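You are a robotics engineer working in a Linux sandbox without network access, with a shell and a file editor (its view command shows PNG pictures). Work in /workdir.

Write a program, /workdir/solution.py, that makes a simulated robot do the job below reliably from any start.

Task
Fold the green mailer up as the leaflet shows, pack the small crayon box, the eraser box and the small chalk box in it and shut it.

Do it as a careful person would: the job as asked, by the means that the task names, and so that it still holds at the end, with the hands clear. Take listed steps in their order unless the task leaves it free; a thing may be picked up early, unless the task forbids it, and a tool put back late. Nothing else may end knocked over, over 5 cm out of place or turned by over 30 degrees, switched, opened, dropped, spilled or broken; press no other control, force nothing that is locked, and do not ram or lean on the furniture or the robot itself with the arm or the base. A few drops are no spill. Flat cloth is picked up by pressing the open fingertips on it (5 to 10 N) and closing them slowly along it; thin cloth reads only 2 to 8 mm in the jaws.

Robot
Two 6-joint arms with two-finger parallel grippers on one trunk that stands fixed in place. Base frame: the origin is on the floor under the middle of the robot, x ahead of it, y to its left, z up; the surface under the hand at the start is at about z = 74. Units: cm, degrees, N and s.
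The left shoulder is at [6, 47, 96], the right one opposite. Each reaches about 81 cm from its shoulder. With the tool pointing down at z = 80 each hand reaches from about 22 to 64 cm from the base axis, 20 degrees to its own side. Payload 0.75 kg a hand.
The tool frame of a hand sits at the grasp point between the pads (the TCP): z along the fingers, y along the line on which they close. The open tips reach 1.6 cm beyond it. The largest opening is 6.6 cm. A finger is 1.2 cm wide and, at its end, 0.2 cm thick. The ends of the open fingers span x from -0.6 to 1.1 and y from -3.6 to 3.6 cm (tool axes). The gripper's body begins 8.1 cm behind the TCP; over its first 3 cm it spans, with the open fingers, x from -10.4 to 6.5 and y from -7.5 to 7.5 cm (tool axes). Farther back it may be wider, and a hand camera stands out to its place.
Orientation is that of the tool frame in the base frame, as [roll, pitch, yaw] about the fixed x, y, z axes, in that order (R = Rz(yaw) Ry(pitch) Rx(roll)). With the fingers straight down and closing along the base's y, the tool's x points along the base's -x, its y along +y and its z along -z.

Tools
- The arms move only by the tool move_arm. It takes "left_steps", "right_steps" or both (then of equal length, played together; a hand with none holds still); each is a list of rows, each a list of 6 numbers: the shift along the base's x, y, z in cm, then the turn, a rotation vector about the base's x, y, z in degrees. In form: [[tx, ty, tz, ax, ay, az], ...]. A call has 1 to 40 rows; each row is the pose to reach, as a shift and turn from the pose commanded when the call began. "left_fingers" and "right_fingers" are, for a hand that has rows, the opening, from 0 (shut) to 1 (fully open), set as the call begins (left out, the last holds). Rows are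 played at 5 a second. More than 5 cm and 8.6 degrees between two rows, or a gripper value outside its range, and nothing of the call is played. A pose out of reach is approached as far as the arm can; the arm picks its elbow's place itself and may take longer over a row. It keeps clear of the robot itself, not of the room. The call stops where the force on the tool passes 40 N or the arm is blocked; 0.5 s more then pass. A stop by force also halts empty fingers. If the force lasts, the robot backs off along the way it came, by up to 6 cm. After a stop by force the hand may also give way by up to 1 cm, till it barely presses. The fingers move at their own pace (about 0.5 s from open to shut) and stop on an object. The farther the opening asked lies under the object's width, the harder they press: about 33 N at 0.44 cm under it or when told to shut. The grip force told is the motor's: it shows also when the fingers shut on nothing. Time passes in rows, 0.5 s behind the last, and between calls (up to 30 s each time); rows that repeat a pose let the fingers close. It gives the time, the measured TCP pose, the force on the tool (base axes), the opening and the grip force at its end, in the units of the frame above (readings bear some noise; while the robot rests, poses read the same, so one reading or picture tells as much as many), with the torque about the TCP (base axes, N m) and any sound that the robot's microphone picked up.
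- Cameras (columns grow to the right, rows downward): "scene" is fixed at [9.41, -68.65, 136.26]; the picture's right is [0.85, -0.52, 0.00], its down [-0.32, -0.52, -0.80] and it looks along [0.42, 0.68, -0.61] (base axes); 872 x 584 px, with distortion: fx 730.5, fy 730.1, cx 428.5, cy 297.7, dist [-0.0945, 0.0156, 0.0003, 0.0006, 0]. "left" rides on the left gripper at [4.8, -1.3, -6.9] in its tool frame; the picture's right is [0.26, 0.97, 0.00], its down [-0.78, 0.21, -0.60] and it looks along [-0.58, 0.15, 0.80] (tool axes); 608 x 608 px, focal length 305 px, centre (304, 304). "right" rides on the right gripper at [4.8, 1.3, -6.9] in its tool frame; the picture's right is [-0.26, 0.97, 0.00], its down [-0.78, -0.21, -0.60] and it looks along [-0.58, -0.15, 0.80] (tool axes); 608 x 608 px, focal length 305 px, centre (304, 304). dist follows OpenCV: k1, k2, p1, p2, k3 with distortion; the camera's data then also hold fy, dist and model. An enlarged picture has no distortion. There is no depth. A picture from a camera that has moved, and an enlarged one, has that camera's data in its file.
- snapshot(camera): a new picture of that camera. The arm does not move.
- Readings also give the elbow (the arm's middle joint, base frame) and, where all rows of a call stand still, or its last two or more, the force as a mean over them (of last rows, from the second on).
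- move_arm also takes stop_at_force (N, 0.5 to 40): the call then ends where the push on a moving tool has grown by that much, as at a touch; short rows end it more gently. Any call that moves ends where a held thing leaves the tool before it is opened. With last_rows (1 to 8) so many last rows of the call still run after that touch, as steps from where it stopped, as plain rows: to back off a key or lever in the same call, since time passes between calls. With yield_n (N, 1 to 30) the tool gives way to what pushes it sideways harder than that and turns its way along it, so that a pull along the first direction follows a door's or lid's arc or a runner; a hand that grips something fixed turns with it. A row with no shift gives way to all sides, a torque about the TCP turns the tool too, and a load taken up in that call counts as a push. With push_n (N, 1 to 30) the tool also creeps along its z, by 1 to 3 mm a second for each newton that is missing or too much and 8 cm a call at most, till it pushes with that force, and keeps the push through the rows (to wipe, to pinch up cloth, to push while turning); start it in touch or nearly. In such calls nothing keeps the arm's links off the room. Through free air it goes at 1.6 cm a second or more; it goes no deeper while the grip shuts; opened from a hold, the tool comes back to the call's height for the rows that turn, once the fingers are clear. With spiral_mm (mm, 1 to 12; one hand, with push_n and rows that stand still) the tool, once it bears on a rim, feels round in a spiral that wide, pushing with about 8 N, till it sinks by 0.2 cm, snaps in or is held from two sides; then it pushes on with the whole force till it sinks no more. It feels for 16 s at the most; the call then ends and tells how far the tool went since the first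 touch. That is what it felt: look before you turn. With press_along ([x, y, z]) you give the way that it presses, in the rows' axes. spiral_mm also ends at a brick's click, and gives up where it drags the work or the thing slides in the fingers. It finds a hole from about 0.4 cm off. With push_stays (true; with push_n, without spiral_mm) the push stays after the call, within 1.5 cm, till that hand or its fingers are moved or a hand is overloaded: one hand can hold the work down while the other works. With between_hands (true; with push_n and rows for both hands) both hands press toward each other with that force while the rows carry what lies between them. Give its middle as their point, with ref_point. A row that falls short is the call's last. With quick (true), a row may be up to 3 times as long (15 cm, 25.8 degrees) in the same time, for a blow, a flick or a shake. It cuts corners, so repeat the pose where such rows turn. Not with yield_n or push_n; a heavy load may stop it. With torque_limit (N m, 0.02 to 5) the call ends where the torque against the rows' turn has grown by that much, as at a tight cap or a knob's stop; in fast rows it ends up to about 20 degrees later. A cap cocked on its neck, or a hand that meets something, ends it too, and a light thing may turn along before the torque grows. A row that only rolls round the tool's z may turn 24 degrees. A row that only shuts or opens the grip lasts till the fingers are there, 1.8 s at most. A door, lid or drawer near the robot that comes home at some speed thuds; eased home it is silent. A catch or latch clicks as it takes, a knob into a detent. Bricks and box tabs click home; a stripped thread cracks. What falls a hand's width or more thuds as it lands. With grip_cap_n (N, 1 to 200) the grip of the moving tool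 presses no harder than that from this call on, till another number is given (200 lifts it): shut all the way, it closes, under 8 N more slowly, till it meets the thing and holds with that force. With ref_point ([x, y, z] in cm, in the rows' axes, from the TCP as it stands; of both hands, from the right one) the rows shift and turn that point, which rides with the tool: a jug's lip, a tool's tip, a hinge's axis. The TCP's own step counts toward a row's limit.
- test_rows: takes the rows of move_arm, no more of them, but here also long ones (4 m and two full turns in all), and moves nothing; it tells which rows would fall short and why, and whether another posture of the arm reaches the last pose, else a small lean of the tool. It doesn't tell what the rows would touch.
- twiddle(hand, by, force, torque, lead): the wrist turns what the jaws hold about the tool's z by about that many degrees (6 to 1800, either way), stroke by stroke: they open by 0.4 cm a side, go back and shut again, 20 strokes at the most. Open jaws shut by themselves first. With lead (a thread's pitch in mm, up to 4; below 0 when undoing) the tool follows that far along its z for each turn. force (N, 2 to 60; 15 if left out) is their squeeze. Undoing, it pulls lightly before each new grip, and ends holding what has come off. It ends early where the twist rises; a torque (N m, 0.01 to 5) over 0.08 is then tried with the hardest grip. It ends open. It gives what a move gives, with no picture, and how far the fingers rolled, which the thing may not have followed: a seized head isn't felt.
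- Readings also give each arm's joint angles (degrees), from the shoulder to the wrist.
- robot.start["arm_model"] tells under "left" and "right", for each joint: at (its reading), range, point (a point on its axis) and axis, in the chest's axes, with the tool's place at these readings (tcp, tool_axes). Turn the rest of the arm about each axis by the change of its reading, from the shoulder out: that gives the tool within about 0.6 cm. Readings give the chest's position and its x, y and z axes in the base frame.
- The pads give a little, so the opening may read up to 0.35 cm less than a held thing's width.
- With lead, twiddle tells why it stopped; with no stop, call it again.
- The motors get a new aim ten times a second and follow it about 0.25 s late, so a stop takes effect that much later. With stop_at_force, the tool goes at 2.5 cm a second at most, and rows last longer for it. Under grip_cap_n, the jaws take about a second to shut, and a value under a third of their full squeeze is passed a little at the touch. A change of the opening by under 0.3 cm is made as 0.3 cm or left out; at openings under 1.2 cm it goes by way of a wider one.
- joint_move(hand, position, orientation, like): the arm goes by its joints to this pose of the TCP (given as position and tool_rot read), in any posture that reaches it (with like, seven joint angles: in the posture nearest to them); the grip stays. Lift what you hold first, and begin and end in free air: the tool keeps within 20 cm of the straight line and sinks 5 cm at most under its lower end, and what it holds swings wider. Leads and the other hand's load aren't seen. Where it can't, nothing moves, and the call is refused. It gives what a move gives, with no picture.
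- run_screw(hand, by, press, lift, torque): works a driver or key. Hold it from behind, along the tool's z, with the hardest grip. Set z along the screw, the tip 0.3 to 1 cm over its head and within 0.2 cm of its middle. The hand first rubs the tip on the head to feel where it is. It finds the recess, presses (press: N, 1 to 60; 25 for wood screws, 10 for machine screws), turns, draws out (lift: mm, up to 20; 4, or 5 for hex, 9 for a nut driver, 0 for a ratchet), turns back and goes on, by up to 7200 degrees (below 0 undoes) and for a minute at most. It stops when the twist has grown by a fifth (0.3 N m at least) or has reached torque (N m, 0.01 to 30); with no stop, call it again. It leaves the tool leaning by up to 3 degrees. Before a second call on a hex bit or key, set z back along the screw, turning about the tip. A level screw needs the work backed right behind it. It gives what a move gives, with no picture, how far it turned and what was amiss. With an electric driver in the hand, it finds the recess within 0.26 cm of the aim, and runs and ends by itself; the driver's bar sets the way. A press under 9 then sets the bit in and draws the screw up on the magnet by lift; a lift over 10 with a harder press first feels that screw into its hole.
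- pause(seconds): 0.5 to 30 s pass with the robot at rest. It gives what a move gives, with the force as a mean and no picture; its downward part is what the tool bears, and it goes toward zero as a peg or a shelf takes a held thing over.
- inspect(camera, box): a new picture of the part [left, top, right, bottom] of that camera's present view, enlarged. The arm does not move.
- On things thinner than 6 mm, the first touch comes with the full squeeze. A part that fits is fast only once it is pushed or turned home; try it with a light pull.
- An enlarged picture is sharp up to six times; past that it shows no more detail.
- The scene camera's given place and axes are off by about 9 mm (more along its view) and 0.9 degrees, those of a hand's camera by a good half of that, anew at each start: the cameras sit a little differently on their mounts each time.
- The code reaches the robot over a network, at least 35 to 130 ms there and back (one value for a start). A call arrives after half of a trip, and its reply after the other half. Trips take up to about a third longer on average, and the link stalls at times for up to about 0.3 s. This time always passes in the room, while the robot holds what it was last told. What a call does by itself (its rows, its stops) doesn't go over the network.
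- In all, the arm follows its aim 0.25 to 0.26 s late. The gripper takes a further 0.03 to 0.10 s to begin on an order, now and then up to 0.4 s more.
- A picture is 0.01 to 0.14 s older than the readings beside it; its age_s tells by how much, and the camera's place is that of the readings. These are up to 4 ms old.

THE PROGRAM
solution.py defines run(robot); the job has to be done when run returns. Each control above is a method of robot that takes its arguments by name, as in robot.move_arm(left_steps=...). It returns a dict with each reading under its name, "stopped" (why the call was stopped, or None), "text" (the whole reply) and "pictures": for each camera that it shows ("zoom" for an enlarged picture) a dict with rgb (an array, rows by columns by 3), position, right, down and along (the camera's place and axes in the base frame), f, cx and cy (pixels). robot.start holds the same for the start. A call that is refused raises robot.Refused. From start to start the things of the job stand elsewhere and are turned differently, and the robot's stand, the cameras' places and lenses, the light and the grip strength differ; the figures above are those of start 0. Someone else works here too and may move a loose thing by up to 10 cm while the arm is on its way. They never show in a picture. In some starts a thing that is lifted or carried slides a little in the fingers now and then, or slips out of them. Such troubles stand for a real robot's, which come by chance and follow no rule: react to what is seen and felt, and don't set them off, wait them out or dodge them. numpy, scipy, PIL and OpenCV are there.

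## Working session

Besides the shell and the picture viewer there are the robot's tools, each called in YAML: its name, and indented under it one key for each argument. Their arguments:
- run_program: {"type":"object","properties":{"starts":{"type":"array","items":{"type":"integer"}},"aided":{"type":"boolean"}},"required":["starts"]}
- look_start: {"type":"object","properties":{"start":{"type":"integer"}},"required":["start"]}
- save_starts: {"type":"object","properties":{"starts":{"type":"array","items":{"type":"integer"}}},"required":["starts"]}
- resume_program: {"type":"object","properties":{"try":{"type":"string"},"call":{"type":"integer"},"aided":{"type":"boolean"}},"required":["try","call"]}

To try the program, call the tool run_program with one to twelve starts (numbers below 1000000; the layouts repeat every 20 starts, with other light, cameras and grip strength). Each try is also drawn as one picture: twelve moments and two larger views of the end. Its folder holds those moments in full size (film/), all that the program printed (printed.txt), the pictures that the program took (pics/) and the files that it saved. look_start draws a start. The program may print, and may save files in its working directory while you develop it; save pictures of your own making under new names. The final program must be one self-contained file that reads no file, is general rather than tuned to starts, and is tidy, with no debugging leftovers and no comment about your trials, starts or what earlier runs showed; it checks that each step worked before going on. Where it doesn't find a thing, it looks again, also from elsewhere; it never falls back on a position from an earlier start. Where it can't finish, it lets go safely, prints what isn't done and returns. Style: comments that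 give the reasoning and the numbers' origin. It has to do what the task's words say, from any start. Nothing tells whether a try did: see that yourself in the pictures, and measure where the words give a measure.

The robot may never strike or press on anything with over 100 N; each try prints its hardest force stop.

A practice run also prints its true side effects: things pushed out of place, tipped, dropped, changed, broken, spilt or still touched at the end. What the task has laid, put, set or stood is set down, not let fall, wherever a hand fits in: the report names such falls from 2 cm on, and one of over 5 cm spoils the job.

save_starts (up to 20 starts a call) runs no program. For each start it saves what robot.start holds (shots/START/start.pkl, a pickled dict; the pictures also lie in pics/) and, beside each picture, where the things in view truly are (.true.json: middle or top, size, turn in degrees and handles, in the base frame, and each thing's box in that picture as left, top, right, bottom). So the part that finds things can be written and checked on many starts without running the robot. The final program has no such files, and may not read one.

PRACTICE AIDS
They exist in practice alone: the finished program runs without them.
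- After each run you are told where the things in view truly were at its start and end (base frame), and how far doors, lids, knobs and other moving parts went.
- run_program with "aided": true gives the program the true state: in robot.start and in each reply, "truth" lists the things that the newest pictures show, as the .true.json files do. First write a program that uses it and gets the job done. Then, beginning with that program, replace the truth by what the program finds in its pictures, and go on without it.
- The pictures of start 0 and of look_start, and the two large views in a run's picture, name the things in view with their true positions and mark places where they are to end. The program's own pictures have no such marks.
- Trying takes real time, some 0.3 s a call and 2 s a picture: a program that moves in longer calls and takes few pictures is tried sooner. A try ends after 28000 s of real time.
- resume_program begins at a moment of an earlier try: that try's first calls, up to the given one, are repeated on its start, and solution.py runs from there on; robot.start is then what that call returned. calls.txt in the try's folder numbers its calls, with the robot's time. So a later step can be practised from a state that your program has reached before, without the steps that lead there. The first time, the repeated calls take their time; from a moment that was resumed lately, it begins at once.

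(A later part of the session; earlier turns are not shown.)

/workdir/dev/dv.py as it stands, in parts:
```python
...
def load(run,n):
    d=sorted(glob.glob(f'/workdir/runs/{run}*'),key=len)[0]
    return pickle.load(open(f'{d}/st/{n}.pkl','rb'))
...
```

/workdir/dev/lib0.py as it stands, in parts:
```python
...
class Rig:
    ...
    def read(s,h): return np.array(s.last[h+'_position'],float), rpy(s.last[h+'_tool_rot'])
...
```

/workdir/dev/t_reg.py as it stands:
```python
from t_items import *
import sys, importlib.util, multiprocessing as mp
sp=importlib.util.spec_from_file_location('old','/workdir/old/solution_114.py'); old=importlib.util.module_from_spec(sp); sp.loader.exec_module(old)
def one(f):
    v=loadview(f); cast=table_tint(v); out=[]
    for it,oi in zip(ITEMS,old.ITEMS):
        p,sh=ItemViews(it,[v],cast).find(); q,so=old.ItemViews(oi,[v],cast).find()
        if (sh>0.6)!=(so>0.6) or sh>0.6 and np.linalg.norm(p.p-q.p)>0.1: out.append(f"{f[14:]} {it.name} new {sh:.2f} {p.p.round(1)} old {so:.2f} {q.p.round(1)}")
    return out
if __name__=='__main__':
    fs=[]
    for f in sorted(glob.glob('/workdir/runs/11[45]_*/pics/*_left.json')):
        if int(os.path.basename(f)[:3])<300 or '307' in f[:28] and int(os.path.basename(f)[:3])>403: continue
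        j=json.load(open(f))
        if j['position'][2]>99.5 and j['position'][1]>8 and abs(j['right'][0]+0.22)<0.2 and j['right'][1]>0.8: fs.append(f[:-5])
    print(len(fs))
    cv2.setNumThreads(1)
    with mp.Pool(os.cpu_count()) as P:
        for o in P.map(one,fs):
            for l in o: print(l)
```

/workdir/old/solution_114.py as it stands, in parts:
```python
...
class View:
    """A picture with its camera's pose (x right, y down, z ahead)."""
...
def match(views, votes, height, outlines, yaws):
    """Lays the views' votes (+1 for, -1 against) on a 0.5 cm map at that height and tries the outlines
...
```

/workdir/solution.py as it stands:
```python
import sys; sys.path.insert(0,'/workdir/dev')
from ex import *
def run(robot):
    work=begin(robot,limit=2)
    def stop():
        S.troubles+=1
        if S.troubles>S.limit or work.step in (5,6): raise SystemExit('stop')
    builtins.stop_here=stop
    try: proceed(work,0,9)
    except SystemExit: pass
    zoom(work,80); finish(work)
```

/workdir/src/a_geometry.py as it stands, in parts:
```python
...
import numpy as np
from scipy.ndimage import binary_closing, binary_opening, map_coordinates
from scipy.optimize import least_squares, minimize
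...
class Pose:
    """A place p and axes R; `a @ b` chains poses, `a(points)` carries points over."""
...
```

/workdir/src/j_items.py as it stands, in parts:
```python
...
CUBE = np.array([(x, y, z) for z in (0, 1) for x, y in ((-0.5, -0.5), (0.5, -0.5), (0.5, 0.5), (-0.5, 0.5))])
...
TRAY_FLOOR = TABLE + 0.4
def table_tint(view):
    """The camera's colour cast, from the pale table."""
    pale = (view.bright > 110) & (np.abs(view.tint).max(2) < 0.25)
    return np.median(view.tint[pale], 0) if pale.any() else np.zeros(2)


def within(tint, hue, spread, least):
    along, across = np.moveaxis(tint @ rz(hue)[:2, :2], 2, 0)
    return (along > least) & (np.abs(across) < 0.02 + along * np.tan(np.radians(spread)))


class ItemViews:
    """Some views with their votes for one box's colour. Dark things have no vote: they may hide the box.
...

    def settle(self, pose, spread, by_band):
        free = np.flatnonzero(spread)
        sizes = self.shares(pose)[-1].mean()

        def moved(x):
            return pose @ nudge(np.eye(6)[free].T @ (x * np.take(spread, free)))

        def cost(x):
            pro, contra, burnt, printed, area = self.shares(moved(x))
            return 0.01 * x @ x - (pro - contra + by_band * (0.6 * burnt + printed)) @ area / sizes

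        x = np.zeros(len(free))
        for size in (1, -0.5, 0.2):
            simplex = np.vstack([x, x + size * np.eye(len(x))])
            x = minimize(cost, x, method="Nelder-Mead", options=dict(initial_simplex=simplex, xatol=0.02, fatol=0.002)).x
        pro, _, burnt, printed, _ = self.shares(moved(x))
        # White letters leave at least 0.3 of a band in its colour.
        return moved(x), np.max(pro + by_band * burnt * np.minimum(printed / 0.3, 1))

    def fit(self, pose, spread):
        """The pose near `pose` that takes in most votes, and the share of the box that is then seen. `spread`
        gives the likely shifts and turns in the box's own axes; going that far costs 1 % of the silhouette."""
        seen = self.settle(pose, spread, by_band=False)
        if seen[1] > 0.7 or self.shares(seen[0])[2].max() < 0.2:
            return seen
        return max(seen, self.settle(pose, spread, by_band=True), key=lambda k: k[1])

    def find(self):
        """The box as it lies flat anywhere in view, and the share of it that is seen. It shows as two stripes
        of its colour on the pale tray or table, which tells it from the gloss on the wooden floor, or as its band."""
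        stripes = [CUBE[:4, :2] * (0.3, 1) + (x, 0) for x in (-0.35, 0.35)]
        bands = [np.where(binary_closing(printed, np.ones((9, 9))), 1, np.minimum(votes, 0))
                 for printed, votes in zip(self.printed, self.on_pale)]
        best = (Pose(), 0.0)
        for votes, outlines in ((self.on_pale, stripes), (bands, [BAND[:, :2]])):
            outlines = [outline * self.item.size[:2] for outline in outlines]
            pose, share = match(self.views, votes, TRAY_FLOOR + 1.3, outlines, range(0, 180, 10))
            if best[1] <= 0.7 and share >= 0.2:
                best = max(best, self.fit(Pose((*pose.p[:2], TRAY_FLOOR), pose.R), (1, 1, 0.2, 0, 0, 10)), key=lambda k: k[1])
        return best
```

View /workdir/pics/m.png

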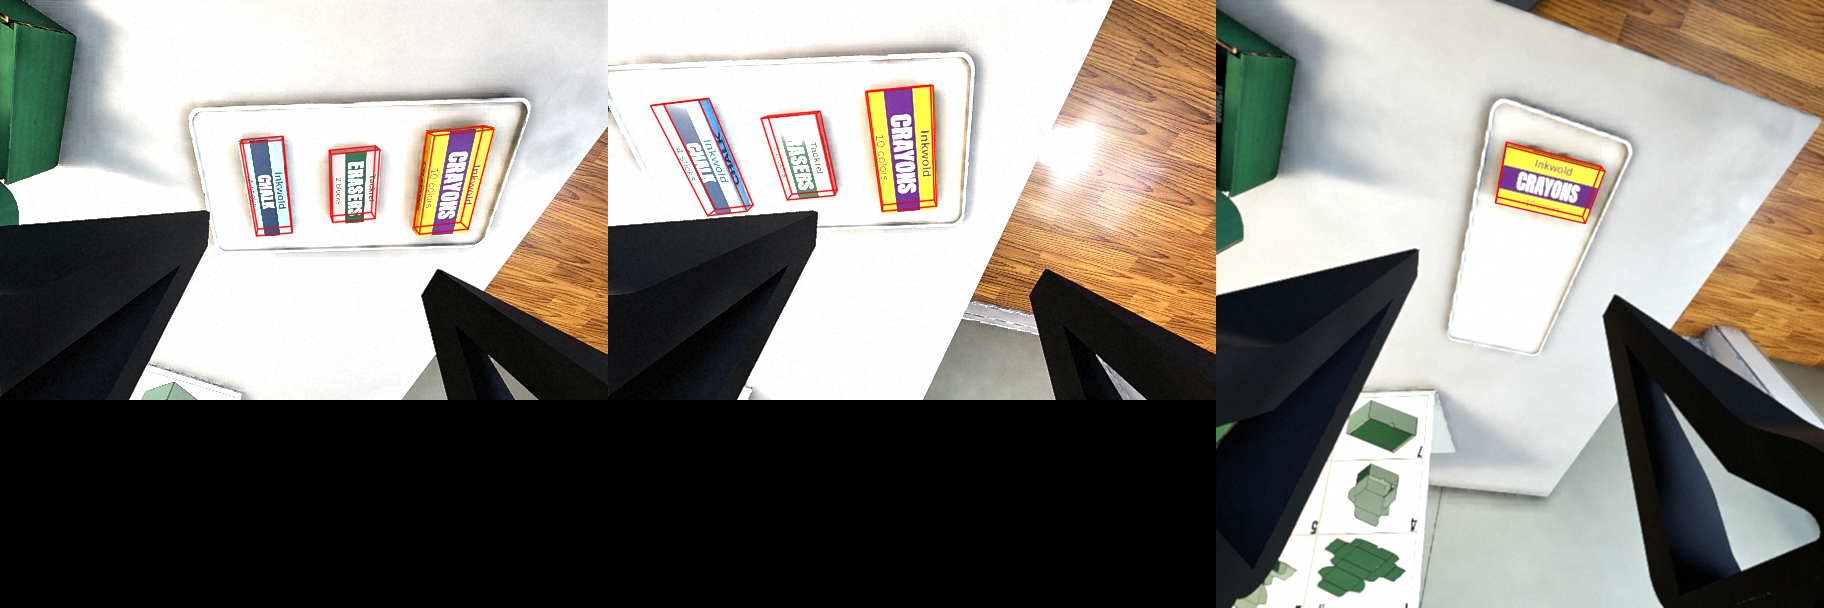

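```bash
cd /workdir; python3 - <<'E'
p='src/j_items.py'; s=open(p).read()
old=s[s.index('        """The box as it lies flat anywhere'):s.index('        best = (Pose(), 0.0)')]
new='''        """The box as it lies flat anywhere in view, and the share of it that is seen. It shows as two stripes
        of its colour on the pale tray or table, which tells it from the gloss on the wooden floor, or as its
        band amid burnt-out white. From a lookout, the band is about 20 px wide and its letters' strokes under 9."""
        stripes = [CUBE[:4, :2] * (0.3, 1) + (x, 0) for x in (-0.35, 0.35)]
        bands = [np.where(binary_closing(printed, np.ones((9, 9))) & maximum_filter(burnt, 31), 1, np.minimum(votes, 0))
                 for printed, burnt, votes in zip(self.printed, self.burnt, self.on_pale)]
'''
s=s.replace(old,new)
old='''            outlines = [outline * self.item.size[:2] for outline in outlines]
            pose, share = match(self.views, votes, TRAY_FLOOR + 1.3, outlines, range(0, 180, 10))
            if best[1] <= 0.7 and share >= 0.2:
                best = max(best, self.fit(Pose((*pose.p[:2], TRAY_FLOOR), pose.R), (1, 1, 0.2, 0, 0, 10)), key=lambda k: k[1])
'''
new='''            outlines = [outline * self.item.size[:2] for outline in outlines]
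            pose, share = match(self.views, votes, TRAY_FLOOR + 1.3, outlines, range(0, 180, 10))
            if share >= 0.2:
                seen = self.fit(Pose((*pose.p[:2], TRAY_FLOOR), pose.R), (1, 1, 0.2, 0, 0, 10))
                best = max(best, seen, key=lambda k: k[1])
            if best[1] > 0.7:
                break
'''
assert old in s; s=s.replace(old,new)
old='''    def settle(self, pose, spread, by_band):
'''
new=old+'''        """With `by_band`, the band's colour counts too, and burnt-out white counts against the box by 0.4 only."""
'''
s=s.replace(old,new)
open(p,'w').write(s)
p='src/a_geometry.py'; s=open(p).read(); s=s.replace("binary_opening, map_coordinates","binary_opening, map_coordinates, maximum_filter"); open(p,'w').write(s)
E
timeout 150 dev/py /workdir/dev/t_reg.py; python3 dev/build.py; diff old/solution_114.py solution.py | grep -c '^[<>]'; grep -nE "log\(|note\(|stop_here|truth|open\(" solution.py; python3 -c "import solution"; cp solution.py old/solution_117.py; cp -r src old/src_117
```

```text
81
115_start307/pics/392_left eraser box new 0.92 [36.1 26.8 74.4] old 0.00 [38.  19.  74.1]
115_start307/pics/392_left chalk box new 1.00 [38.  19.1 74.3] old 0.52 [38.1 18.9 74.4]
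115_start307/pics/396_left eraser box new 0.94 [34.7 26.8 74.5] old 0.00 [31.  34.5 74.1]
115_start307/pics/396_left chalk box new 0.79 [36.6 19.1 74.4] old 0.49 [36.4 19.8 74.3]
115_start318/pics/402_left eraser box new 0.71 [ 89.5 -28.   74.5] old 0.00 [26.   9.5 74.1]
unused ['run']
undefined []
twice {'within'}
2114 lines; long: []
116
277:        self.tint = np.log((soft[..., ::2] + 12) / (soft[..., 1:2] + 12))
284:        self.green = np.where(dark[..., 0], np.maximum(self.green, np.log(green / np.maximum(red, blue)) - 0.1), self.green)
```

```bash
cd /workdir; sed -i 's/within(tint/in_sector(tint/g' src/j_items.py; python3 dev/build.py; python3 - <<'E'
import sys; sys.path.insert(0,'/workdir')
import solution as s, json, cv2
f='/workdir/runs/115_start307/pics/392_left'; j=json.load(open(f+'.json')); j['rgb']=cv2.imread(f+'.png')[...,::-1].copy(); v=s.View(j)
print([(p.p.round(1),round(sh,2)) for p,sh in (s.ItemViews(i,[v],s.table_tint(v)).find() for i in s.ITEMS)])
E
cp solution.py old/solution_117.py; rm -r old/src_117; cp -r src old/src_117; diff old/solution_114.py solution.py | grep -A30 -m1 "pinch alone" | head -40
```

```text
unused ['run']
undefined []
twice set()
2114 lines; long: []
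[(array([36.1, 26.8, 74.4]), np.float64(0.92)), (array([38. , 19.1, 74.3]), np.float64(1.0)), (array([34.1, 35.8, 74.5]), np.float64(0.94))]
>     # The pinch alone leaves the wall leaning out by 13 degrees, too much for the side walls to close over
>     # its ears. So it is folded further at least once, however upright it may look.
1201,1202d1202
<         if work.angles["front"] > 80:
<             return work.watch("right")
1214c1214,1216
<     check(work.angles["front"] > 80, "the front wall does not stay up")
---
>         if work.angles["front"] > 80:
>             return work.watch("right")
>     raise Trouble("the front wall does not stay up")
1493,1496c1495,1499
< # A box's axes: origin in the middle of its underside, x across, y along it. Its colour is a sector
< # of tints: (hue, spread about it, least strength). The last three say where the fingertips let it go in
< # the mailer: at which x, rolled by how much (so that the outer finger's back clears the side wall), and
< # how high. No finger fits beside the middle box, so it is let go as it enters between the others.
---
> # A box's axes: origin in the middle of its underside, x across, y along it. Its colour, and that of the dark
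> # band printed along its top, is a sector of tints: (hue, spread about it, least strength). The last three say
> # where the fingertips let it go in the mailer: at which x, rolled by how much (so that the outer finger's back
> # clears the side wall), and how high. No finger fits beside the middle box, so it is let go as it enters
> # between the others.
1498c1501
< Item = namedtuple("Item", "name size colour x roll height")
---
> Item = namedtuple("Item", "name size colour band x roll height")
1501,1503c1504,1506
<     Item("eraser box", (4.2, 6.2, 1.6), (-5, 20, 0.08), 4.6, -14, 1.5),
<     Item("chalk box", (3.6, 8.4, 1.6), (152, 25, 0.1), -5.0, 14, 1.45),
<     Item("crayon box", (5.0, 9.0, 1.7), (-85, 14, 0.25), -0.3, 0, 2.25),
---
```

run_program:
  starts: [400,403,407,409,410,411,413,414,417,418,427,437]
  aided: false

```text
start 400: the program ran to its end; ended at 1036 s after 537 calls; force stops 0; side effects: none; picture: runs/117_start400/film.png
truly, at the start (base frame, cm): green mailer middle [36.0, -18.8, 74.1], turned -99.0 degrees; small crayon box middle [46.8, 13.6, 75.2], turned -129.0 degrees; green mailer inside top [36.4, -18.8, 74.3], turned -99.0 degrees; eraser box middle [40.4, 19.3, 75.2], turned -129.0 degrees; small chalk box middle [34.4, 24.6, 75.2], turned -129.0 degrees; supply tray middle [40.4, 19.3, 74.5], turned -132.0 degrees; green mailer left inner wall middle [38.8, -0.4, 74.1], turned to -0.0 degrees (shut 90.0, open 0.0); green mailer left wall top middle [38.3, -3.5, 74.1], turned to -0.0 degrees (shut 90.0, open 0.0); green mailer front wall middle [28.0, -17.5, 74.1], turned to 0.0 degrees (shut 90.0, open 0.0); green mailer left front ear middle [29.9, -6.5, 74.1], turned to -0.0 degrees (shut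 90.0, open 0.0); green mailer left outer wall middle [37.8, -6.7, 74.1], turned to -0.0 degrees (shut 90.0, open 0.0); green mailer back wall middle [43.9, -20.0, 74.1], turned to -0.0 degrees (shut 90.0, open 0.0); green mailer right front ear middle [26.4, -28.7, 74.1], turned to -0.0 degrees (shut 90.0, open 0.0); green mailer right outer wall middle [34.1, -30.9, 74.1], turned to -0.0 degrees (shut 90.0, open 0.0); green mailer left back ear middle [45.5, -8.9, 74.1], turned to 0.0 degrees (shut 90.0, open 0.0); green mailer right wall top middle [33.6, -34.1, 74.1], turned to -0.0 degrees (shut 90.0, open 0.0)
truly, at the end (base frame, cm): green mailer right wall top middle [35.9, -18.9, 79.9], turned to 93.7 degrees (shut 90.0, open 0.0); green mailer left wall top middle [30.3, -1.8, 79.9], turned to 93.8 degrees (shut 90.0, open 0.0); green mailer right outer wall middle [36.0, -19.2, 77.1], turned to 89.5 degrees (shut 90.0, open 0.0); green mailer left outer wall middle [30.2, -1.4, 77.1], turned to 89.5 degrees (shut 90.0, open 0.0); green mailer right inner wall middle [35.8, -18.6, 77.1], turned to 85.6 degrees (shut 90.0, open 0.0); green mailer right lid wing middle [35.7, -18.0, 77.6], turned to 92.8 degrees (shut 90.0, open 0.0); green mailer left inner wall middle [30.5, -2.1, 77.1], turned to 85.5 degrees (shut 90.0, open 0.0); green mailer left lid wing middle [30.7, -2.6, 77.6], turned to 92.4 degrees (shut 90.0, open 0.0); supply tray middle [40.4, 19.3, 74.5], turned -132.0 degrees; green mailer lid middle [33.2, -10.3, 79.7], turned to 91.3 degrees (shut 90.0, open 0.0); green mailer back wall middle [38.0, -8.8, 77.1], turned to 91.3 degrees (shut 90.0, open 0.0); green mailer tuck flap middle [28.5, -11.9, 76.9], turned to 88.2 degrees (shut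 90.0, open 0.0); green mailer front wall middle [28.2, -11.9, 77.0], turned to 89.1 degrees (shut 90.0, open 0.0); day cup middle [46.0, -57.4, 75.5], turned -90.0 degrees; day cup middle [53.0, -55.3, 75.5], turned -90.0 degrees; timer battery middle [61.0, -56.7, 76.9], turned -90.0 degrees
truly, parts that move: green mailer left inner wall turns from 90 (shut) to 0 (open) degrees: -0 at the start, -0 to 109.6 on the way, 85.5 at the end; green mailer left wall top turns from 90 (shut) to 0 (open) degrees: -0 at the start, -0 to 99.4 on the way, 93.8 at the end; green mailer front wall turns from 90 (shut) to 0 (open) degrees: 0 at the start, 0 to 143.4 on the way, 89.1 at the end; green mailer left front ear turns from 90 (shut) to 0 (open) degrees: -0 at the start, -14.5 to 150.4 on the way, 89.4 at the end; green mailer left outer wall turns from 90 (shut) to 0 (open) degrees: -0 at the start, -0.1 to 90.5 on the way, 89.5 at the end; green mailer back wall turns from 90 (shut) to 0 (open) degrees: -0 at the start, -0 to 138.7 on the way, 91.3 at the end; green mailer right front ear turns from 90 (shut) to 0 (open) degrees: -0 at the start, -14.5 to 151.8 on the way, 89.4 at the end; green mailer right outer wall turns from 90 (shut) to 0 (open) degrees: -0 at the start, -0 to 90.5 on the way, 89.5 at the end
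The mailer is folded, packed and shut.

start 403: the program ran to its end; ended at 1013 s after 541 calls; force stops 0; side effects: none; picture: runs/117_start403/film.png
truly, at the start (base frame, cm): green mailer middle [37.0, -20.0, 74.1], turned -102.0 degrees; small crayon box middle [51.8, 23.3, 75.2], turned -27.0 degrees; green mailer inside top [37.3, -20.1, 74.3], turned -102.0 degrees; eraser box middle [47.4, 15.9, 75.2], turned -27.0 degrees; small chalk box middle [43.4, 9.0, 75.2], turned -27.0 degrees; green mailer front wall middle [29.1, -18.4, 74.1], turned to 0.0 degrees (shut 90.0, open 0.0); green mailer left inner wall middle [40.7, -1.8, 74.1], turned to -0.0 degrees (shut 90.0, open 0.0); green mailer left front ear middle [31.5, -7.4, 74.1], turned to -0.0 degrees (shut 90.0, open 0.0); supply tray middle [47.4, 15.9, 74.5], turned -30.0 degrees; green mailer left outer wall middle [39.4, -8.0, 74.1], turned to -0.0 degrees (shut 90.0, open 0.0); green mailer left wall top middle [40.0, -4.9, 74.1], turned to -0.0 degrees (shut 90.0, open 0.0); green mailer right front ear middle [27.0, -29.5, 74.1], turned to -0.0 degrees (shut 90.0, open 0.0); green mailer back wall middle [44.9, -21.6, 74.1], turned to -0.0 degrees (shut 90.0, open 0.0); green mailer right outer wall middle [34.5, -32.0, 74.1], turned to -0.0 degrees (shut 90.0, open 0.0); green mailer left back ear middle [46.9, -10.6, 74.1], turned to 0.0 degrees (shut 90.0, open 0.0); green mailer right wall top middle [33.9, -35.2, 74.1], turned to -0.0 degrees (shut 90.0, open 0.0)
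truly, at the end (base frame, cm): green mailer right wall top middle [36.5, -18.8, 79.9], turned to 93.5 degrees (shut 90.0, open 0.0); green mailer left wall top middle [30.8, -1.7, 79.9], turned to 93.8 degrees (shut 90.0, open 0.0); green mailer right outer wall middle [36.6, -19.1, 77.1], turned to 89.5 degrees (shut 90.0, open 0.0); green mailer left outer wall middle [30.7, -1.4, 77.1], turned to 89.5 degrees (shut 90.0, open 0.0); green mailer right inner wall middle [36.4, -18.4, 77.1], turned to 85.8 degrees (shut 90.0, open 0.0); green mailer right lid wing middle [36.3, -17.9, 77.6], turned to 92.7 degrees (shut 90.0, open 0.0); green mailer left inner wall middle [31.0, -2.0, 77.1], turned to 85.5 degrees (shut 90.0, open 0.0); green mailer left lid wing middle [31.2, -2.6, 77.6], turned to 93.8 degrees (shut 90.0, open 0.0); green mailer lid middle [33.7, -10.2, 79.7], turned to 91.3 degrees (shut 90.0, open 0.0); green mailer back wall middle [38.5, -8.7, 77.1], turned to 91.3 degrees (shut 90.0, open 0.0); green mailer tuck flap middle [29.0, -11.8, 76.9], turned to 88.2 degrees (shut 90.0, open 0.0); green mailer front wall middle [28.7, -11.9, 77.0], turned to 89.1 degrees (shut 90.0, open 0.0); supply tray middle [47.4, 15.9, 74.5], turned -30.0 degrees; day cup middle [51.0, -62.4, 75.5], turned -90.0 degrees; mailer leaflet middle [76.8, -23.3, 87.3], turned -95.0 degrees; day cup middle [58.0, -60.3, 75.5], turned -90.0 degrees
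truly, parts that move: green mailer front wall turns from 90 (shut) to 0 (open) degrees: 0 at the start, 0 to 142.2 on the way, 89.1 at the end; green mailer left inner wall turns from 90 (shut) to 0 (open) degrees: -0 at the start, -0 to 109.8 on the way, 85.5 at the end; green mailer left front ear turns from 90 (shut) to 0 (open) degrees: -0 at the start, -11.9 to 148.3 on the way, 89.4 at the end; green mailer left outer wall turns from 90 (shut) to 0 (open) degrees: -0 at the start, -0 to 90.5 on the way, 89.5 at the end; green mailer left wall top turns from 90 (shut) to 0 (open) degrees: -0 at the start, -0 to 99.6 on the way, 93.8 at the end; green mailer right front ear turns from 90 (shut) to 0 (open) degrees: -0 at the start, -11.9 to 154.1 on the way, 89.4 at the end; green mailer back wall turns from 90 (shut) to 0 (open) degrees: -0 at the start, -0.1 to 138.1 on the way, 91.3 at the end; green mailer right outer wall turns from 90 (shut) to 0 (open) degrees: -0 at the start, -0 to 90.4 on the way, 89.5 at the end
The mailer is folded, packed and shut.

start 407: the program ran to its end; ended at 987 s after 506 calls; force stops 0; side effects: none; picture: runs/117_start407/film.png
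truly, at the start (base frame, cm): green mailer middle [29.5, -10.8, 74.1], turned -86.0 degrees; small crayon box middle [32.7, 33.5, 75.2], turned 20.0 degrees; green mailer inside top [29.9, -10.7, 74.3], turned -86.0 degrees; eraser box middle [35.3, 25.3, 75.2], turned 20.0 degrees; small chalk box middle [37.7, 17.7, 75.2], turned 20.0 degrees; supply tray middle [35.3, 25.3, 74.5], turned 17.0 degrees; green mailer back wall middle [37.6, -10.3, 74.1], turned to -0.0 degrees (shut 90.0, open 0.0); green mailer left back ear middle [36.7, 1.0, 74.1], turned to 0.0 degrees (shut 90.0, open 0.0); green mailer left outer wall middle [28.8, 1.5, 74.1], turned to -0.0 degrees (shut 90.0, open 0.0); green mailer lid middle [45.5, -9.8, 74.1], turned to -0.0 degrees (shut 90.0, open 0.0); green mailer left inner wall middle [28.4, 7.8, 74.1], turned to -0.0 degrees (shut 90.0, open 0.0); green mailer left lid wing middle [44.8, 0.5, 74.1], turned to 0.0 degrees (shut 90.0, open 0.0); green mailer front wall middle [21.5, -11.3, 74.1], turned to 0.0 degrees (shut 90.0, open 0.0); green mailer left wall top middle [28.6, 4.7, 74.1], turned to -0.0 degrees (shut 90.0, open 0.0); green mailer right back ear middle [38.1, -21.5, 74.1], turned to 0.0 degrees (shut 90.0, open 0.0); green mailer left front ear middle [20.9, 0.0, 74.1], turned to -0.0 degrees (shut 90.0, open 0.0)
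truly, at the end (base frame, cm): green mailer middle [32.9, -10.6, 74.1], turned -72.0 degrees; green mailer right wall top middle [35.7, -19.2, 79.9], turned to 93.4 degrees (shut 90.0, open 0.0); green mailer left wall top middle [30.2, -2.0, 79.9], turned to 93.9 degrees (shut 90.0, open 0.0); green mailer right outer wall middle [35.8, -19.5, 77.1], turned to 89.5 degrees (shut 90.0, open 0.0); green mailer left outer wall middle [30.1, -1.6, 77.1], turned to 89.5 degrees (shut 90.0, open 0.0); green mailer right inner wall middle [35.6, -18.8, 77.1], turned to 85.8 degrees (shut 90.0, open 0.0); green mailer right lid wing middle [35.5, -18.3, 77.6], turned to 92.1 degrees (shut 90.0, open 0.0); green mailer left inner wall middle [30.3, -2.3, 77.1], turned to 85.4 degrees (shut 90.0, open 0.0); green mailer left lid wing middle [30.6, -2.8, 77.6], turned to 91.1 degrees (shut 90.0, open 0.0); green mailer lid middle [33.0, -10.6, 79.7], turned to 91.3 degrees (shut 90.0, open 0.0); supply tray middle [35.3, 25.3, 74.5], turned 17.0 degrees; green mailer back wall middle [37.8, -9.0, 77.1], turned to 91.3 degrees (shut 90.0, open 0.0); green mailer tuck flap middle [28.3, -12.0, 76.9], turned to 88.2 degrees (shut 90.0, open 0.0); green mailer front wall middle [28.0, -12.1, 77.0], turned to 89.1 degrees (shut 90.0, open 0.0); day cup middle [48.0, -50.3, 75.5], turned -90.0 degrees; day cup middle [41.0, -52.4, 75.5], turned -90.0 degrees
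truly, parts that move: green mailer back wall turns from 90 (shut) to 0 (open) degrees: -0 at the start, -0 to 137.9 on the way, 91.3 at the end; green mailer left back ear turns from 90 (shut) to 0 (open) degrees: 0 at the start, -1.2 to 133.9 on the way, 89.4 at the end; green mailer left outer wall turns from 90 (shut) to 0 (open) degrees: -0 at the start, -0 to 90.5 on the way, 89.5 at the end; green mailer lid turns from 90 (shut) to 0 (open) degrees: -0 at the start, -2.9 to 91.4 on the way, 91.3 at the end; green mailer left inner wall turns from 90 (shut) to 0 (open) degrees: -0 at the start, -0.1 to 110.1 on the way, 85.4 at the end; green mailer left lid wing turns from 90 (shut) to 0 (open) degrees: 0 at the start, -1.2 to 156.1 on the way, 91.1 at the end; green mailer front wall turns from 90 (shut) to 0 (open) degrees: 0 at the start, 0 to 142.4 on the way, 89.1 at the end; green mailer left wall top turns from 90 (shut) to 0 (open) degrees: -0 at the start, -0 to 99.4 on the way, 93.9 at the end
The mailer is folded, packed and shut.

start 409: the program ran to its end; ended at 1117 s after 584 calls; force stops 0; side effects: none; picture: runs/117_start409/film.png
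truly, at the start (base frame, cm): green mailer middle [41.2, -10.5, 74.1], turned -123.0 degrees; small crayon box middle [38.6, 18.8, 75.2], turned 101.0 degrees; green mailer inside top [41.6, -10.8, 74.3], turned -123.0 degrees; eraser box middle [47.1, 19.9, 75.2], turned 101.0 degrees; small chalk box middle [55.0, 21.0, 75.2], turned 101.0 degrees; green mailer front wall middle [34.5, -6.1, 74.1], turned to 0.0 degrees (shut 90.0, open 0.0); green mailer right front ear middle [28.4, -15.6, 74.1], turned to -0.0 degrees (shut 90.0, open 0.0); green mailer right outer wall middle [34.5, -20.8, 74.1], turned to -0.0 degrees (shut 90.0, open 0.0); green mailer left front ear middle [40.8, 3.2, 74.1], turned to -0.0 degrees (shut 90.0, open 0.0); supply tray middle [47.1, 19.9, 74.5], turned 98.0 degrees; green mailer right wall top middle [32.7, -23.5, 74.1], turned to -0.0 degrees (shut 90.0, open 0.0); green mailer back wall middle [48.0, -15.0, 74.1], turned to -0.0 degrees (shut 90.0, open 0.0); green mailer right inner wall middle [31.0, -26.1, 74.1], turned to -0.0 degrees (shut 90.0, open 0.0); green mailer right back ear middle [41.6, -24.3, 74.1], turned to 0.0 degrees (shut 90.0, open 0.0); green mailer left outer wall middle [48.0, -0.3, 74.1], turned to -0.0 degrees (shut 90.0, open 0.0); green mailer left wall top middle [49.8, 2.4, 74.1], turned to -0.0 degrees (shut 90.0, open 0.0)
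truly, at the end (base frame, cm): green mailer right wall top middle [36.2, -19.6, 79.9], turned to 93.6 degrees (shut 90.0, open 0.0); green mailer left wall top middle [31.1, -2.3, 79.9], turned to 93.7 degrees (shut 90.0, open 0.0); green mailer right outer wall middle [36.3, -20.0, 77.1], turned to 89.5 degrees (shut 90.0, open 0.0); green mailer left outer wall middle [31.0, -2.0, 77.1], turned to 89.5 degrees (shut 90.0, open 0.0); green mailer right inner wall middle [36.1, -19.3, 77.1], turned to 85.6 degrees (shut 90.0, open 0.0); green mailer right lid wing middle [36.0, -18.6, 77.6], turned to 96.8 degrees (shut 90.0, open 0.0); green mailer left inner wall middle [31.2, -2.7, 77.1], turned to 85.6 degrees (shut 90.0, open 0.0); green mailer left lid wing middle [31.5, -3.2, 77.6], turned to 92.7 degrees (shut 90.0, open 0.0); green mailer lid middle [33.7, -11.0, 79.7], turned to 91.3 degrees (shut 90.0, open 0.0); green mailer back wall middle [38.5, -9.5, 77.1], turned to 91.3 degrees (shut 90.0, open 0.0); green mailer tuck flap middle [29.0, -12.4, 76.9], turned to 88.2 degrees (shut 90.0, open 0.0); green mailer front wall middle [28.7, -12.5, 77.0], turned to 89.1 degrees (shut 90.0, open 0.0); supply tray middle [47.1, 19.9, 74.5], turned 98.0 degrees; day cup middle [56.0, -52.4, 75.5], turned -90.0 degrees; day cup middle [63.0, -50.3, 75.5], turned -90.0 degrees; day cup middle [56.0, -59.7, 75.5], turned -90.0 degrees
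truly, parts that move: green mailer front wall turns from 90 (shut) to 0 (open) degrees: 0 at the start, -0.1 to 144.4 on the way, 89.1 at the end; green mailer right front ear turns from 90 (shut) to 0 (open) degrees: -0 at the start, -17.5 to 147.7 on the way, 89.4 at the end; green mailer right outer wall turns from 90 (shut) to 0 (open) degrees: -0 at the start, -0.1 to 90.5 on the way, 89.5 at the end; green mailer left front ear turns from 90 (shut) to 0 (open) degrees: -0 at the start, -17.5 to 152.7 on the way, 89.4 at the end; green mailer right wall top turns from 90 (shut) to 0 (open) degrees: -0 at the start, -0 to 98.4 on the way, 93.6 at the end; green mailer back wall turns from 90 (shut) to 0 (open) degrees: -0 at the start, -0.1 to 139.2 on the way, 91.3 at the end; green mailer right inner wall turns from 90 (shut) to 0 (open) degrees: -0 at the start, -0 to 108.4 on the way, 85.6 at the end; green mailer right back ear turns from 90 (shut) to 0 (open) degrees: 0 at the start, -21.5 to 135.4 on the way, 89.4 at the end
Trouble at 'fold the left wing in': the left wing does not stay in
The mailer is folded, packed and shut.

start 410: the program ran to its end; ended at 1017 s after 484 calls; force stops 0; side effects: none; picture: runs/117_start410/film.png
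truly, at the start (base frame, cm): green mailer middle [29.8, -20.5, 74.1], turned -75.0 degrees; small crayon box middle [41.5, 9.4, 75.2], turned -133.0 degrees; green mailer inside top [30.2, -20.4, 74.3], turned -75.0 degrees; eraser box middle [35.6, 15.6, 75.2], turned -133.0 degrees; small chalk box middle [30.1, 21.4, 75.2], turned -133.0 degrees; supply tray middle [35.6, 15.6, 74.5], turned -136.0 degrees; green mailer back wall middle [37.7, -18.5, 74.1], turned to -0.0 degrees (shut 90.0, open 0.0); green mailer lid middle [45.3, -16.5, 74.1], turned to -0.0 degrees (shut 90.0, open 0.0); green mailer left back ear middle [34.7, -7.7, 74.1], turned to 0.0 degrees (shut 90.0, open 0.0); green mailer left lid wing middle [42.7, -6.5, 74.1], turned to 0.0 degrees (shut 90.0, open 0.0); green mailer right back ear middle [40.3, -29.4, 74.1], turned to 0.0 degrees (shut 90.0, open 0.0); green mailer left outer wall middle [26.8, -8.7, 74.1], turned to -0.0 degrees (shut 90.0, open 0.0); green mailer tuck flap middle [52.6, -14.6, 74.1], turned to -0.0 degrees (shut 90.0, open 0.0); green mailer right lid wing middle [47.9, -26.5, 74.1], turned to 0.0 degrees (shut 90.0, open 0.0); green mailer left wall top middle [26.0, -5.5, 74.1], turned to -0.0 degrees (shut 90.0, open 0.0); green mailer right outer wall middle [32.9, -32.4, 74.1], turned to -0.0 degrees (shut 90.0, open 0.0)
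truly, at the end (base frame, cm): green mailer middle [33.4, -9.8, 74.1], turned -73.0 degrees; green mailer right wall top middle [36.1, -18.4, 79.9], turned to 93.4 degrees (shut 90.0, open 0.0); green mailer left wall top middle [30.7, -1.2, 79.9], turned to 93.7 degrees (shut 90.0, open 0.0); green mailer right outer wall middle [36.2, -18.8, 77.1], turned to 89.5 degrees (shut 90.0, open 0.0); green mailer left outer wall middle [30.6, -0.9, 77.1], turned to 89.5 degrees (shut 90.0, open 0.0); green mailer right inner wall middle [36.0, -18.1, 77.1], turned to 85.9 degrees (shut 90.0, open 0.0); green mailer left inner wall middle [30.8, -1.6, 77.1], turned to 85.6 degrees (shut 90.0, open 0.0); green mailer left lid wing middle [31.1, -2.1, 77.6], turned to 93.5 degrees (shut 90.0, open 0.0); green mailer right lid wing middle [35.9, -17.4, 77.6], turned to 95.7 degrees (shut 90.0, open 0.0); supply tray middle [35.6, 15.6, 74.5], turned -136.0 degrees; green mailer lid middle [33.4, -9.8, 79.7], turned to 91.5 degrees (shut 90.0, open 0.0); green mailer tuck flap middle [28.7, -11.3, 76.9], turned to 88.1 degrees (shut 90.0, open 0.0); green mailer front wall middle [28.4, -11.4, 77.0], turned to 89.2 degrees (shut 90.0, open 0.0); green mailer back wall middle [38.2, -8.3, 77.1], turned to 91.2 degrees (shut 90.0, open 0.0); mailer leaflet middle [71.1, -27.4, 87.3], turned -97.0 degrees; day cup middle [48.0, -60.3, 75.5], turned -90.0 degrees
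truly, parts that move: green mailer back wall turns from 90 (shut) to 0 (open) degrees: -0 at the start, -0.2 to 139.7 on the way, 91.2 at the end; green mailer lid turns from 90 (shut) to 0 (open) degrees: -0 at the start, -2.2 to 91.5 on the way, 91.5 at the end; green mailer left back ear turns from 90 (shut) to 0 (open) degrees: 0 at the start, -1.1 to 134.1 on the way, 89.5 at the end; green mailer left lid wing turns from 90 (shut) to 0 (open) degrees: 0 at the start, -1 to 159.4 on the way, 93.5 at the end; green mailer right back ear turns from 90 (shut) to 0 (open) degrees: 0 at the start, -21.5 to 134.4 on the way, 89.4 at the end; green mailer left outer wall turns from 90 (shut) to 0 (open) degrees: -0 at the start, -0 to 90.5 on the way, 89.5 at the end; green mailer tuck flap turns from 90 (shut) to 0 (open) degrees: -0 at the start, -4.8 to 119.3 on the way, 88.1 at the end; green mailer right lid wing turns from 90 (shut) to 0 (open) degrees: 0 at the start, 0 to 163.3 on the way, 95.7 at the end
The mailer is folded, packed and shut.

start 411: the program ran to its end; ended at 985 s after 514 calls; force stops 0; side effects: none; picture: runs/117_start411/film.png
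truly, at the start (base frame, cm): green mailer middle [37.8, -23.2, 74.1], turned -115.0 degrees; small crayon box middle [33.3, 10.4, 75.2], turned 107.0 degrees; green mailer inside top [38.2, -23.4, 74.3], turned -115.0 degrees; eraser box middle [41.7, 12.5, 75.2], turned 107.0 degrees; small chalk box middle [49.4, 14.5, 75.2], turned 107.0 degrees; green mailer right lid wing middle [48.0, -39.3, 74.1], turned to 0.0 degrees (shut 90.0, open 0.0); green mailer lid middle [52.3, -29.9, 74.1], turned to -0.0 degrees (shut 90.0, open 0.0); green mailer right back ear middle [40.3, -36.7, 74.1], turned to 0.0 degrees (shut 90.0, open 0.0); green mailer back wall middle [45.1, -26.6, 74.1], turned to -0.0 degrees (shut 90.0, open 0.0); green mailer tuck flap middle [59.1, -33.1, 74.1], turned to -0.0 degrees (shut 90.0, open 0.0); green mailer right outer wall middle [32.7, -34.4, 74.1], turned to -0.0 degrees (shut 90.0, open 0.0); supply tray middle [41.7, 12.5, 74.5], turned 104.0 degrees; green mailer right wall top middle [31.3, -37.3, 74.1], turned to -0.0 degrees (shut 90.0, open 0.0); green mailer left lid wing middle [56.6, -20.6, 74.1], turned to 0.0 degrees (shut 90.0, open 0.0); green mailer right inner wall middle [30.0, -40.2, 74.1], turned to -0.0 degrees (shut 90.0, open 0.0); green mailer left back ear middle [49.7, -16.3, 74.1], turned to 0.0 degrees (shut 90.0, open 0.0)
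truly, at the end (base frame, cm): green mailer right wall top middle [36.1, -19.4, 79.9], turned to 93.3 degrees (shut 90.0, open 0.0); green mailer left wall top middle [31.1, -2.1, 79.9], turned to 93.6 degrees (shut 90.0, open 0.0); green mailer right outer wall middle [36.2, -19.7, 77.1], turned to 89.5 degrees (shut 90.0, open 0.0); green mailer left outer wall middle [31.0, -1.7, 77.1], turned to 89.5 degrees (shut 90.0, open 0.0); green mailer right inner wall middle [36.0, -19.0, 77.1], turned to 86.0 degrees (shut 90.0, open 0.0); green mailer right lid wing middle [35.9, -18.5, 77.6], turned to 92.0 degrees (shut 90.0, open 0.0); green mailer left inner wall middle [31.2, -2.4, 77.1], turned to 85.6 degrees (shut 90.0, open 0.0); green mailer left lid wing middle [31.4, -2.9, 77.6], turned to 91.9 degrees (shut 90.0, open 0.0); supply tray middle [41.6, 12.6, 74.5], turned 104.0 degrees; green mailer lid middle [33.6, -10.7, 79.7], turned to 91.4 degrees (shut 90.0, open 0.0); green mailer back wall middle [38.5, -9.3, 77.1], turned to 91.3 degrees (shut 90.0, open 0.0); green mailer front wall middle [28.6, -12.2, 77.0], turned to 89.2 degrees (shut 90.0, open 0.0); day cup middle [46.0, -62.4, 75.5], turned -90.0 degrees; day cup middle [53.0, -60.3, 75.5], turned -90.0 degrees; timer battery middle [61.0, -61.7, 76.9], turned -90.0 degrees; day cup middle [53.0, -67.5, 75.5], turned -90.0 degrees
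truly, parts that move: green mailer right lid wing turns from 90 (shut) to 0 (open) degrees: 0 at the start, -1.7 to 164.7 on the way, 92 at the end; green mailer lid turns from 90 (shut) to 0 (open) degrees: -0 at the start, -2.2 to 91.4 on the way, 91.4 at the end; green mailer right back ear turns from 90 (shut) to 0 (open) degrees: 0 at the start, -21.4 to 137 on the way, 89.4 at the end; green mailer back wall turns from 90 (shut) to 0 (open) degrees: -0 at the start, -0.1 to 139.8 on the way, 91.3 at the end; green mailer tuck flap turns from 90 (shut) to 0 (open) degrees: -0 at the start, -2.8 to 115.6 on the way, 88.2 at the end; green mailer right outer wall turns from 90 (shut) to 0 (open) degrees: -0 at the start, -0 to 90.5 on the way, 89.5 at the end; green mailer right wall top turns from 90 (shut) to 0 (open) degrees: -0 at the start, -0 to 95.4 on the way, 93.3 at the end; green mailer left lid wing turns from 90 (shut) to 0 (open) degrees: 0 at the start, 0 to 157.6 on the way, 91.9 at the end
The mailer is folded, packed and shut.

start 413: the program ran to its end; ended at 1031 s after 531 calls; force stops 0; side effects: none; picture: runs/117_start413/film.png
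truly, at the start (base frame, cm): green mailer middle [31.6, -14.7, 74.1], turned -111.0 degrees; small crayon box middle [39.5, 16.8, 75.2], turned 119.0 degrees; green mailer inside top [32.0, -14.9, 74.3], turned -111.0 degrees; eraser box middle [47.3, 20.6, 75.2], turned 119.0 degrees; small chalk box middle [54.5, 24.1, 75.2], turned 119.0 degrees; supply tray middle [47.3, 20.6, 74.5], turned 116.0 degrees; green mailer back wall middle [39.2, -17.6, 74.1], turned to -0.0 degrees (shut 90.0, open 0.0); green mailer front wall middle [24.1, -11.9, 74.1], turned to 0.0 degrees (shut 90.0, open 0.0); green mailer left outer wall middle [36.0, -3.3, 74.1], turned to -0.0 degrees (shut 90.0, open 0.0); green mailer right outer wall middle [27.3, -26.2, 74.1], turned to -0.0 degrees (shut 90.0, open 0.0); green mailer left back ear middle [43.0, -7.0, 74.1], turned to 0.0 degrees (shut 90.0, open 0.0); green mailer left front ear middle [28.2, -1.4, 74.1], turned to -0.0 degrees (shut 90.0, open 0.0); green mailer right back ear middle [35.0, -28.0, 74.1], turned to 0.0 degrees (shut 90.0, open 0.0); green mailer right front ear middle [20.2, -22.4, 74.1], turned to -0.0 degrees (shut 90.0, open 0.0); green mailer left wall top middle [37.1, -0.2, 74.1], turned to -0.0 degrees (shut 90.0, open 0.0); green mailer left inner wall middle [38.2, 2.7, 74.1], turned to -0.0 degrees (shut 90.0, open 0.0)
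truly, at the end (base frame, cm): green mailer right wall top middle [36.3, -19.0, 79.9], turned to 93.5 degrees (shut 90.0, open 0.0); green mailer left wall top middle [30.8, -1.8, 79.9], turned to 93.6 degrees (shut 90.0, open 0.0); green mailer right outer wall middle [36.4, -19.3, 77.1], turned to 89.5 degrees (shut 90.0, open 0.0); green mailer right inner wall middle [36.2, -18.6, 77.1], turned to 85.8 degrees (shut 90.0, open 0.0); green mailer left outer wall middle [30.7, -1.5, 77.1], turned to 89.5 degrees (shut 90.0, open 0.0); green mailer right lid wing middle [36.1, -18.0, 77.6], turned to 94.4 degrees (shut 90.0, open 0.0); green mailer left inner wall middle [30.9, -2.2, 77.1], turned to 85.7 degrees (shut 90.0, open 0.0); green mailer left lid wing middle [31.2, -2.6, 77.6], turned to 91.8 degrees (shut 90.0, open 0.0); green mailer lid middle [33.6, -10.4, 79.7], turned to 91.5 degrees (shut 90.0, open 0.0); green mailer tuck flap middle [28.9, -11.9, 76.9], turned to 88.1 degrees (shut 90.0, open 0.0); green mailer front wall middle [28.6, -12.0, 77.0], turned to 89.2 degrees (shut 90.0, open 0.0); green mailer back wall middle [38.4, -8.8, 77.1], turned to 91.2 degrees (shut 90.0, open 0.0); supply tray middle [47.3, 20.6, 74.5], turned 116.0 degrees; day cup middle [46.0, -57.4, 75.5], turned -90.0 degrees; day cup middle [53.0, -55.3, 75.5], turned -90.0 degrees; mailer leaflet middle [73.4, -21.9, 87.3], turned -73.0 degrees
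truly, parts that move: green mailer back wall turns from 90 (shut) to 0 (open) degrees: -0 at the start, -0.2 to 139.3 on the way, 91.2 at the end; green mailer front wall turns from 90 (shut) to 0 (open) degrees: 0 at the start, 0 to 143.2 on the way, 89.2 at the end; green mailer left outer wall turns from 90 (shut) to 0 (open) degrees: -0 at the start, -0 to 90.5 on the way, 89.5 at the end; green mailer right outer wall turns from 90 (shut) to 0 (open) degrees: -0 at the start, -0.1 to 90.5 on the way, 89.5 at the end; green mailer left back ear turns from 90 (shut) to 0 (open) degrees: 0 at the start, -1.2 to 133.8 on the way, 89.4 at the end; green mailer left front ear turns from 90 (shut) to 0 (open) degrees: -0 at the start, -14 to 152.6 on the way, 89.4 at the end; green mailer right back ear turns from 90 (shut) to 0 (open) degrees: 0 at the start, -21.5 to 137.4 on the way, 89.4 at the end; green mailer right front ear turns from 90 (shut) to 0 (open) degrees: -0 at the start, -14 to 150.8 on the way, 89.4 at the end
The mailer is folded, packed and shut.

start 414: the program ran to its end; ended at 1048 s after 518 calls; force stops 0; side effects: none; picture: runs/117_start414/film.png
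truly, at the start (base frame, cm): green mailer middle [33.2, -15.7, 74.1], turned -94.0 degrees; small crayon box middle [46.6, 25.6, 75.2], turned 93.0 degrees; green mailer inside top [33.6, -15.7, 74.3], turned -94.0 degrees; eraser box middle [55.2, 25.5, 75.2], turned 93.0 degrees; small chalk box middle [63.2, 25.5, 75.2], turned 93.0 degrees; green mailer front wall middle [25.2, -15.1, 74.1], turned to -0.0 degrees (shut 90.0, open 0.0); green mailer back wall middle [41.2, -16.3, 74.1], turned to -0.0 degrees (shut 90.0, open 0.0); green mailer left outer wall middle [34.0, -3.5, 74.1], turned to -0.0 degrees (shut 90.0, open 0.0); green mailer left front ear middle [26.1, -3.9, 74.1], turned to -0.0 degrees (shut 90.0, open 0.0); green mailer left back ear middle [41.9, -5.0, 74.1], turned to 0.0 degrees (shut 90.0, open 0.0); green mailer left wall top middle [34.3, -0.3, 74.1], turned to -0.0 degrees (shut 90.0, open 0.0); green mailer right outer wall middle [32.3, -27.9, 74.1], turned to -0.0 degrees (shut 90.0, open 0.0); green mailer right front ear middle [24.5, -26.4, 74.1], turned to -0.0 degrees (shut 90.0, open 0.0); green mailer right back ear middle [40.3, -27.5, 74.1], turned to 0.0 degrees (shut 90.0, open 0.0); green mailer left inner wall middle [34.5, 2.9, 74.1], turned to -0.0 degrees (shut 90.0, open 0.0); green mailer lid middle [49.1, -16.8, 74.1], turned to -0.0 degrees (shut 90.0, open 0.0)
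truly, at the end (base frame, cm): green mailer right wall top middle [36.0, -19.4, 79.9], turned to 93.7 degrees (shut 90.0, open 0.0); green mailer left wall top middle [30.6, -2.2, 79.9], turned to 93.9 degrees (shut 90.0, open 0.0); green mailer right outer wall middle [36.1, -19.7, 77.1], turned to 89.5 degrees (shut 90.0, open 0.0); green mailer left outer wall middle [30.5, -1.9, 77.1], turned to 89.5 degrees (shut 90.0, open 0.0); green mailer right inner wall middle [35.9, -19.0, 77.1], turned to 85.6 degrees (shut 90.0, open 0.0); green mailer right lid wing middle [35.8, -18.5, 77.6], turned to 93.1 degrees (shut 90.0, open 0.0); green mailer left inner wall middle [30.7, -2.5, 77.1], turned to 85.4 degrees (shut 90.0, open 0.0); green mailer left lid wing middle [31.0, -3.0, 77.6], turned to 92.0 degrees (shut 90.0, open 0.0); green mailer lid middle [33.3, -10.8, 79.7], turned to 91.4 degrees (shut 90.0, open 0.0); green mailer back wall middle [38.2, -9.3, 77.1], turned to 91.3 degrees (shut 90.0, open 0.0); green mailer tuck flap middle [28.6, -12.2, 76.9], turned to 88.2 degrees (shut 90.0, open 0.0); green mailer front wall middle [28.3, -12.3, 77.0], turned to 89.2 degrees (shut 90.0, open 0.0); day cup middle [51.0, -52.4, 75.5], turned -90.0 degrees; day cup middle [58.0, -50.3, 75.5], turned -90.0 degrees; day cup middle [51.0, -59.7, 75.5], turned -90.0 degrees; day cup middle [58.0, -57.5, 75.5], turned -90.0 degrees
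truly, parts that move: green mailer front wall turns from 90 (shut) to 0 (open) degrees: -0 at the start, -0 to 142.8 on the way, 89.2 at the end; green mailer back wall turns from 90 (shut) to 0 (open) degrees: -0 at the start, -0.1 to 138.2 on the way, 91.3 at the end; green mailer left outer wall turns from 90 (shut) to 0 (open) degrees: -0 at the start, -0.2 to 90.5 on the way, 89.5 at the end; green mailer left front ear turns from 90 (shut) to 0 (open) degrees: -0 at the start, -13.2 to 149.6 on the way, 89.4 at the end; green mailer left back ear turns from 90 (shut) to 0 (open) degrees: 0 at the start, -1.2 to 133.2 on the way, 89.4 at the end; green mailer left wall top turns from 90 (shut) to 0 (open) degrees: -0 at the start, -0 to 99.5 on the way, 93.9 at the end; green mailer right outer wall turns from 90 (shut) to 0 (open) degrees: -0 at the start, -0.1 to 90.5 on the way, 89.5 at the end; green mailer right front ear turns from 90 (shut) to 0 (open) degrees: -0 at the start, -13.2 to 154.4 on the way, 89.4 at the end
Trouble at 'pack the chalk box': the chalk box is not where it was
The mailer is folded, packed and shut.

start 417: the program ran to its end; ended at 1003 s after 525 calls; force stops 0; side effects: none; picture: runs/117_start417/film.png
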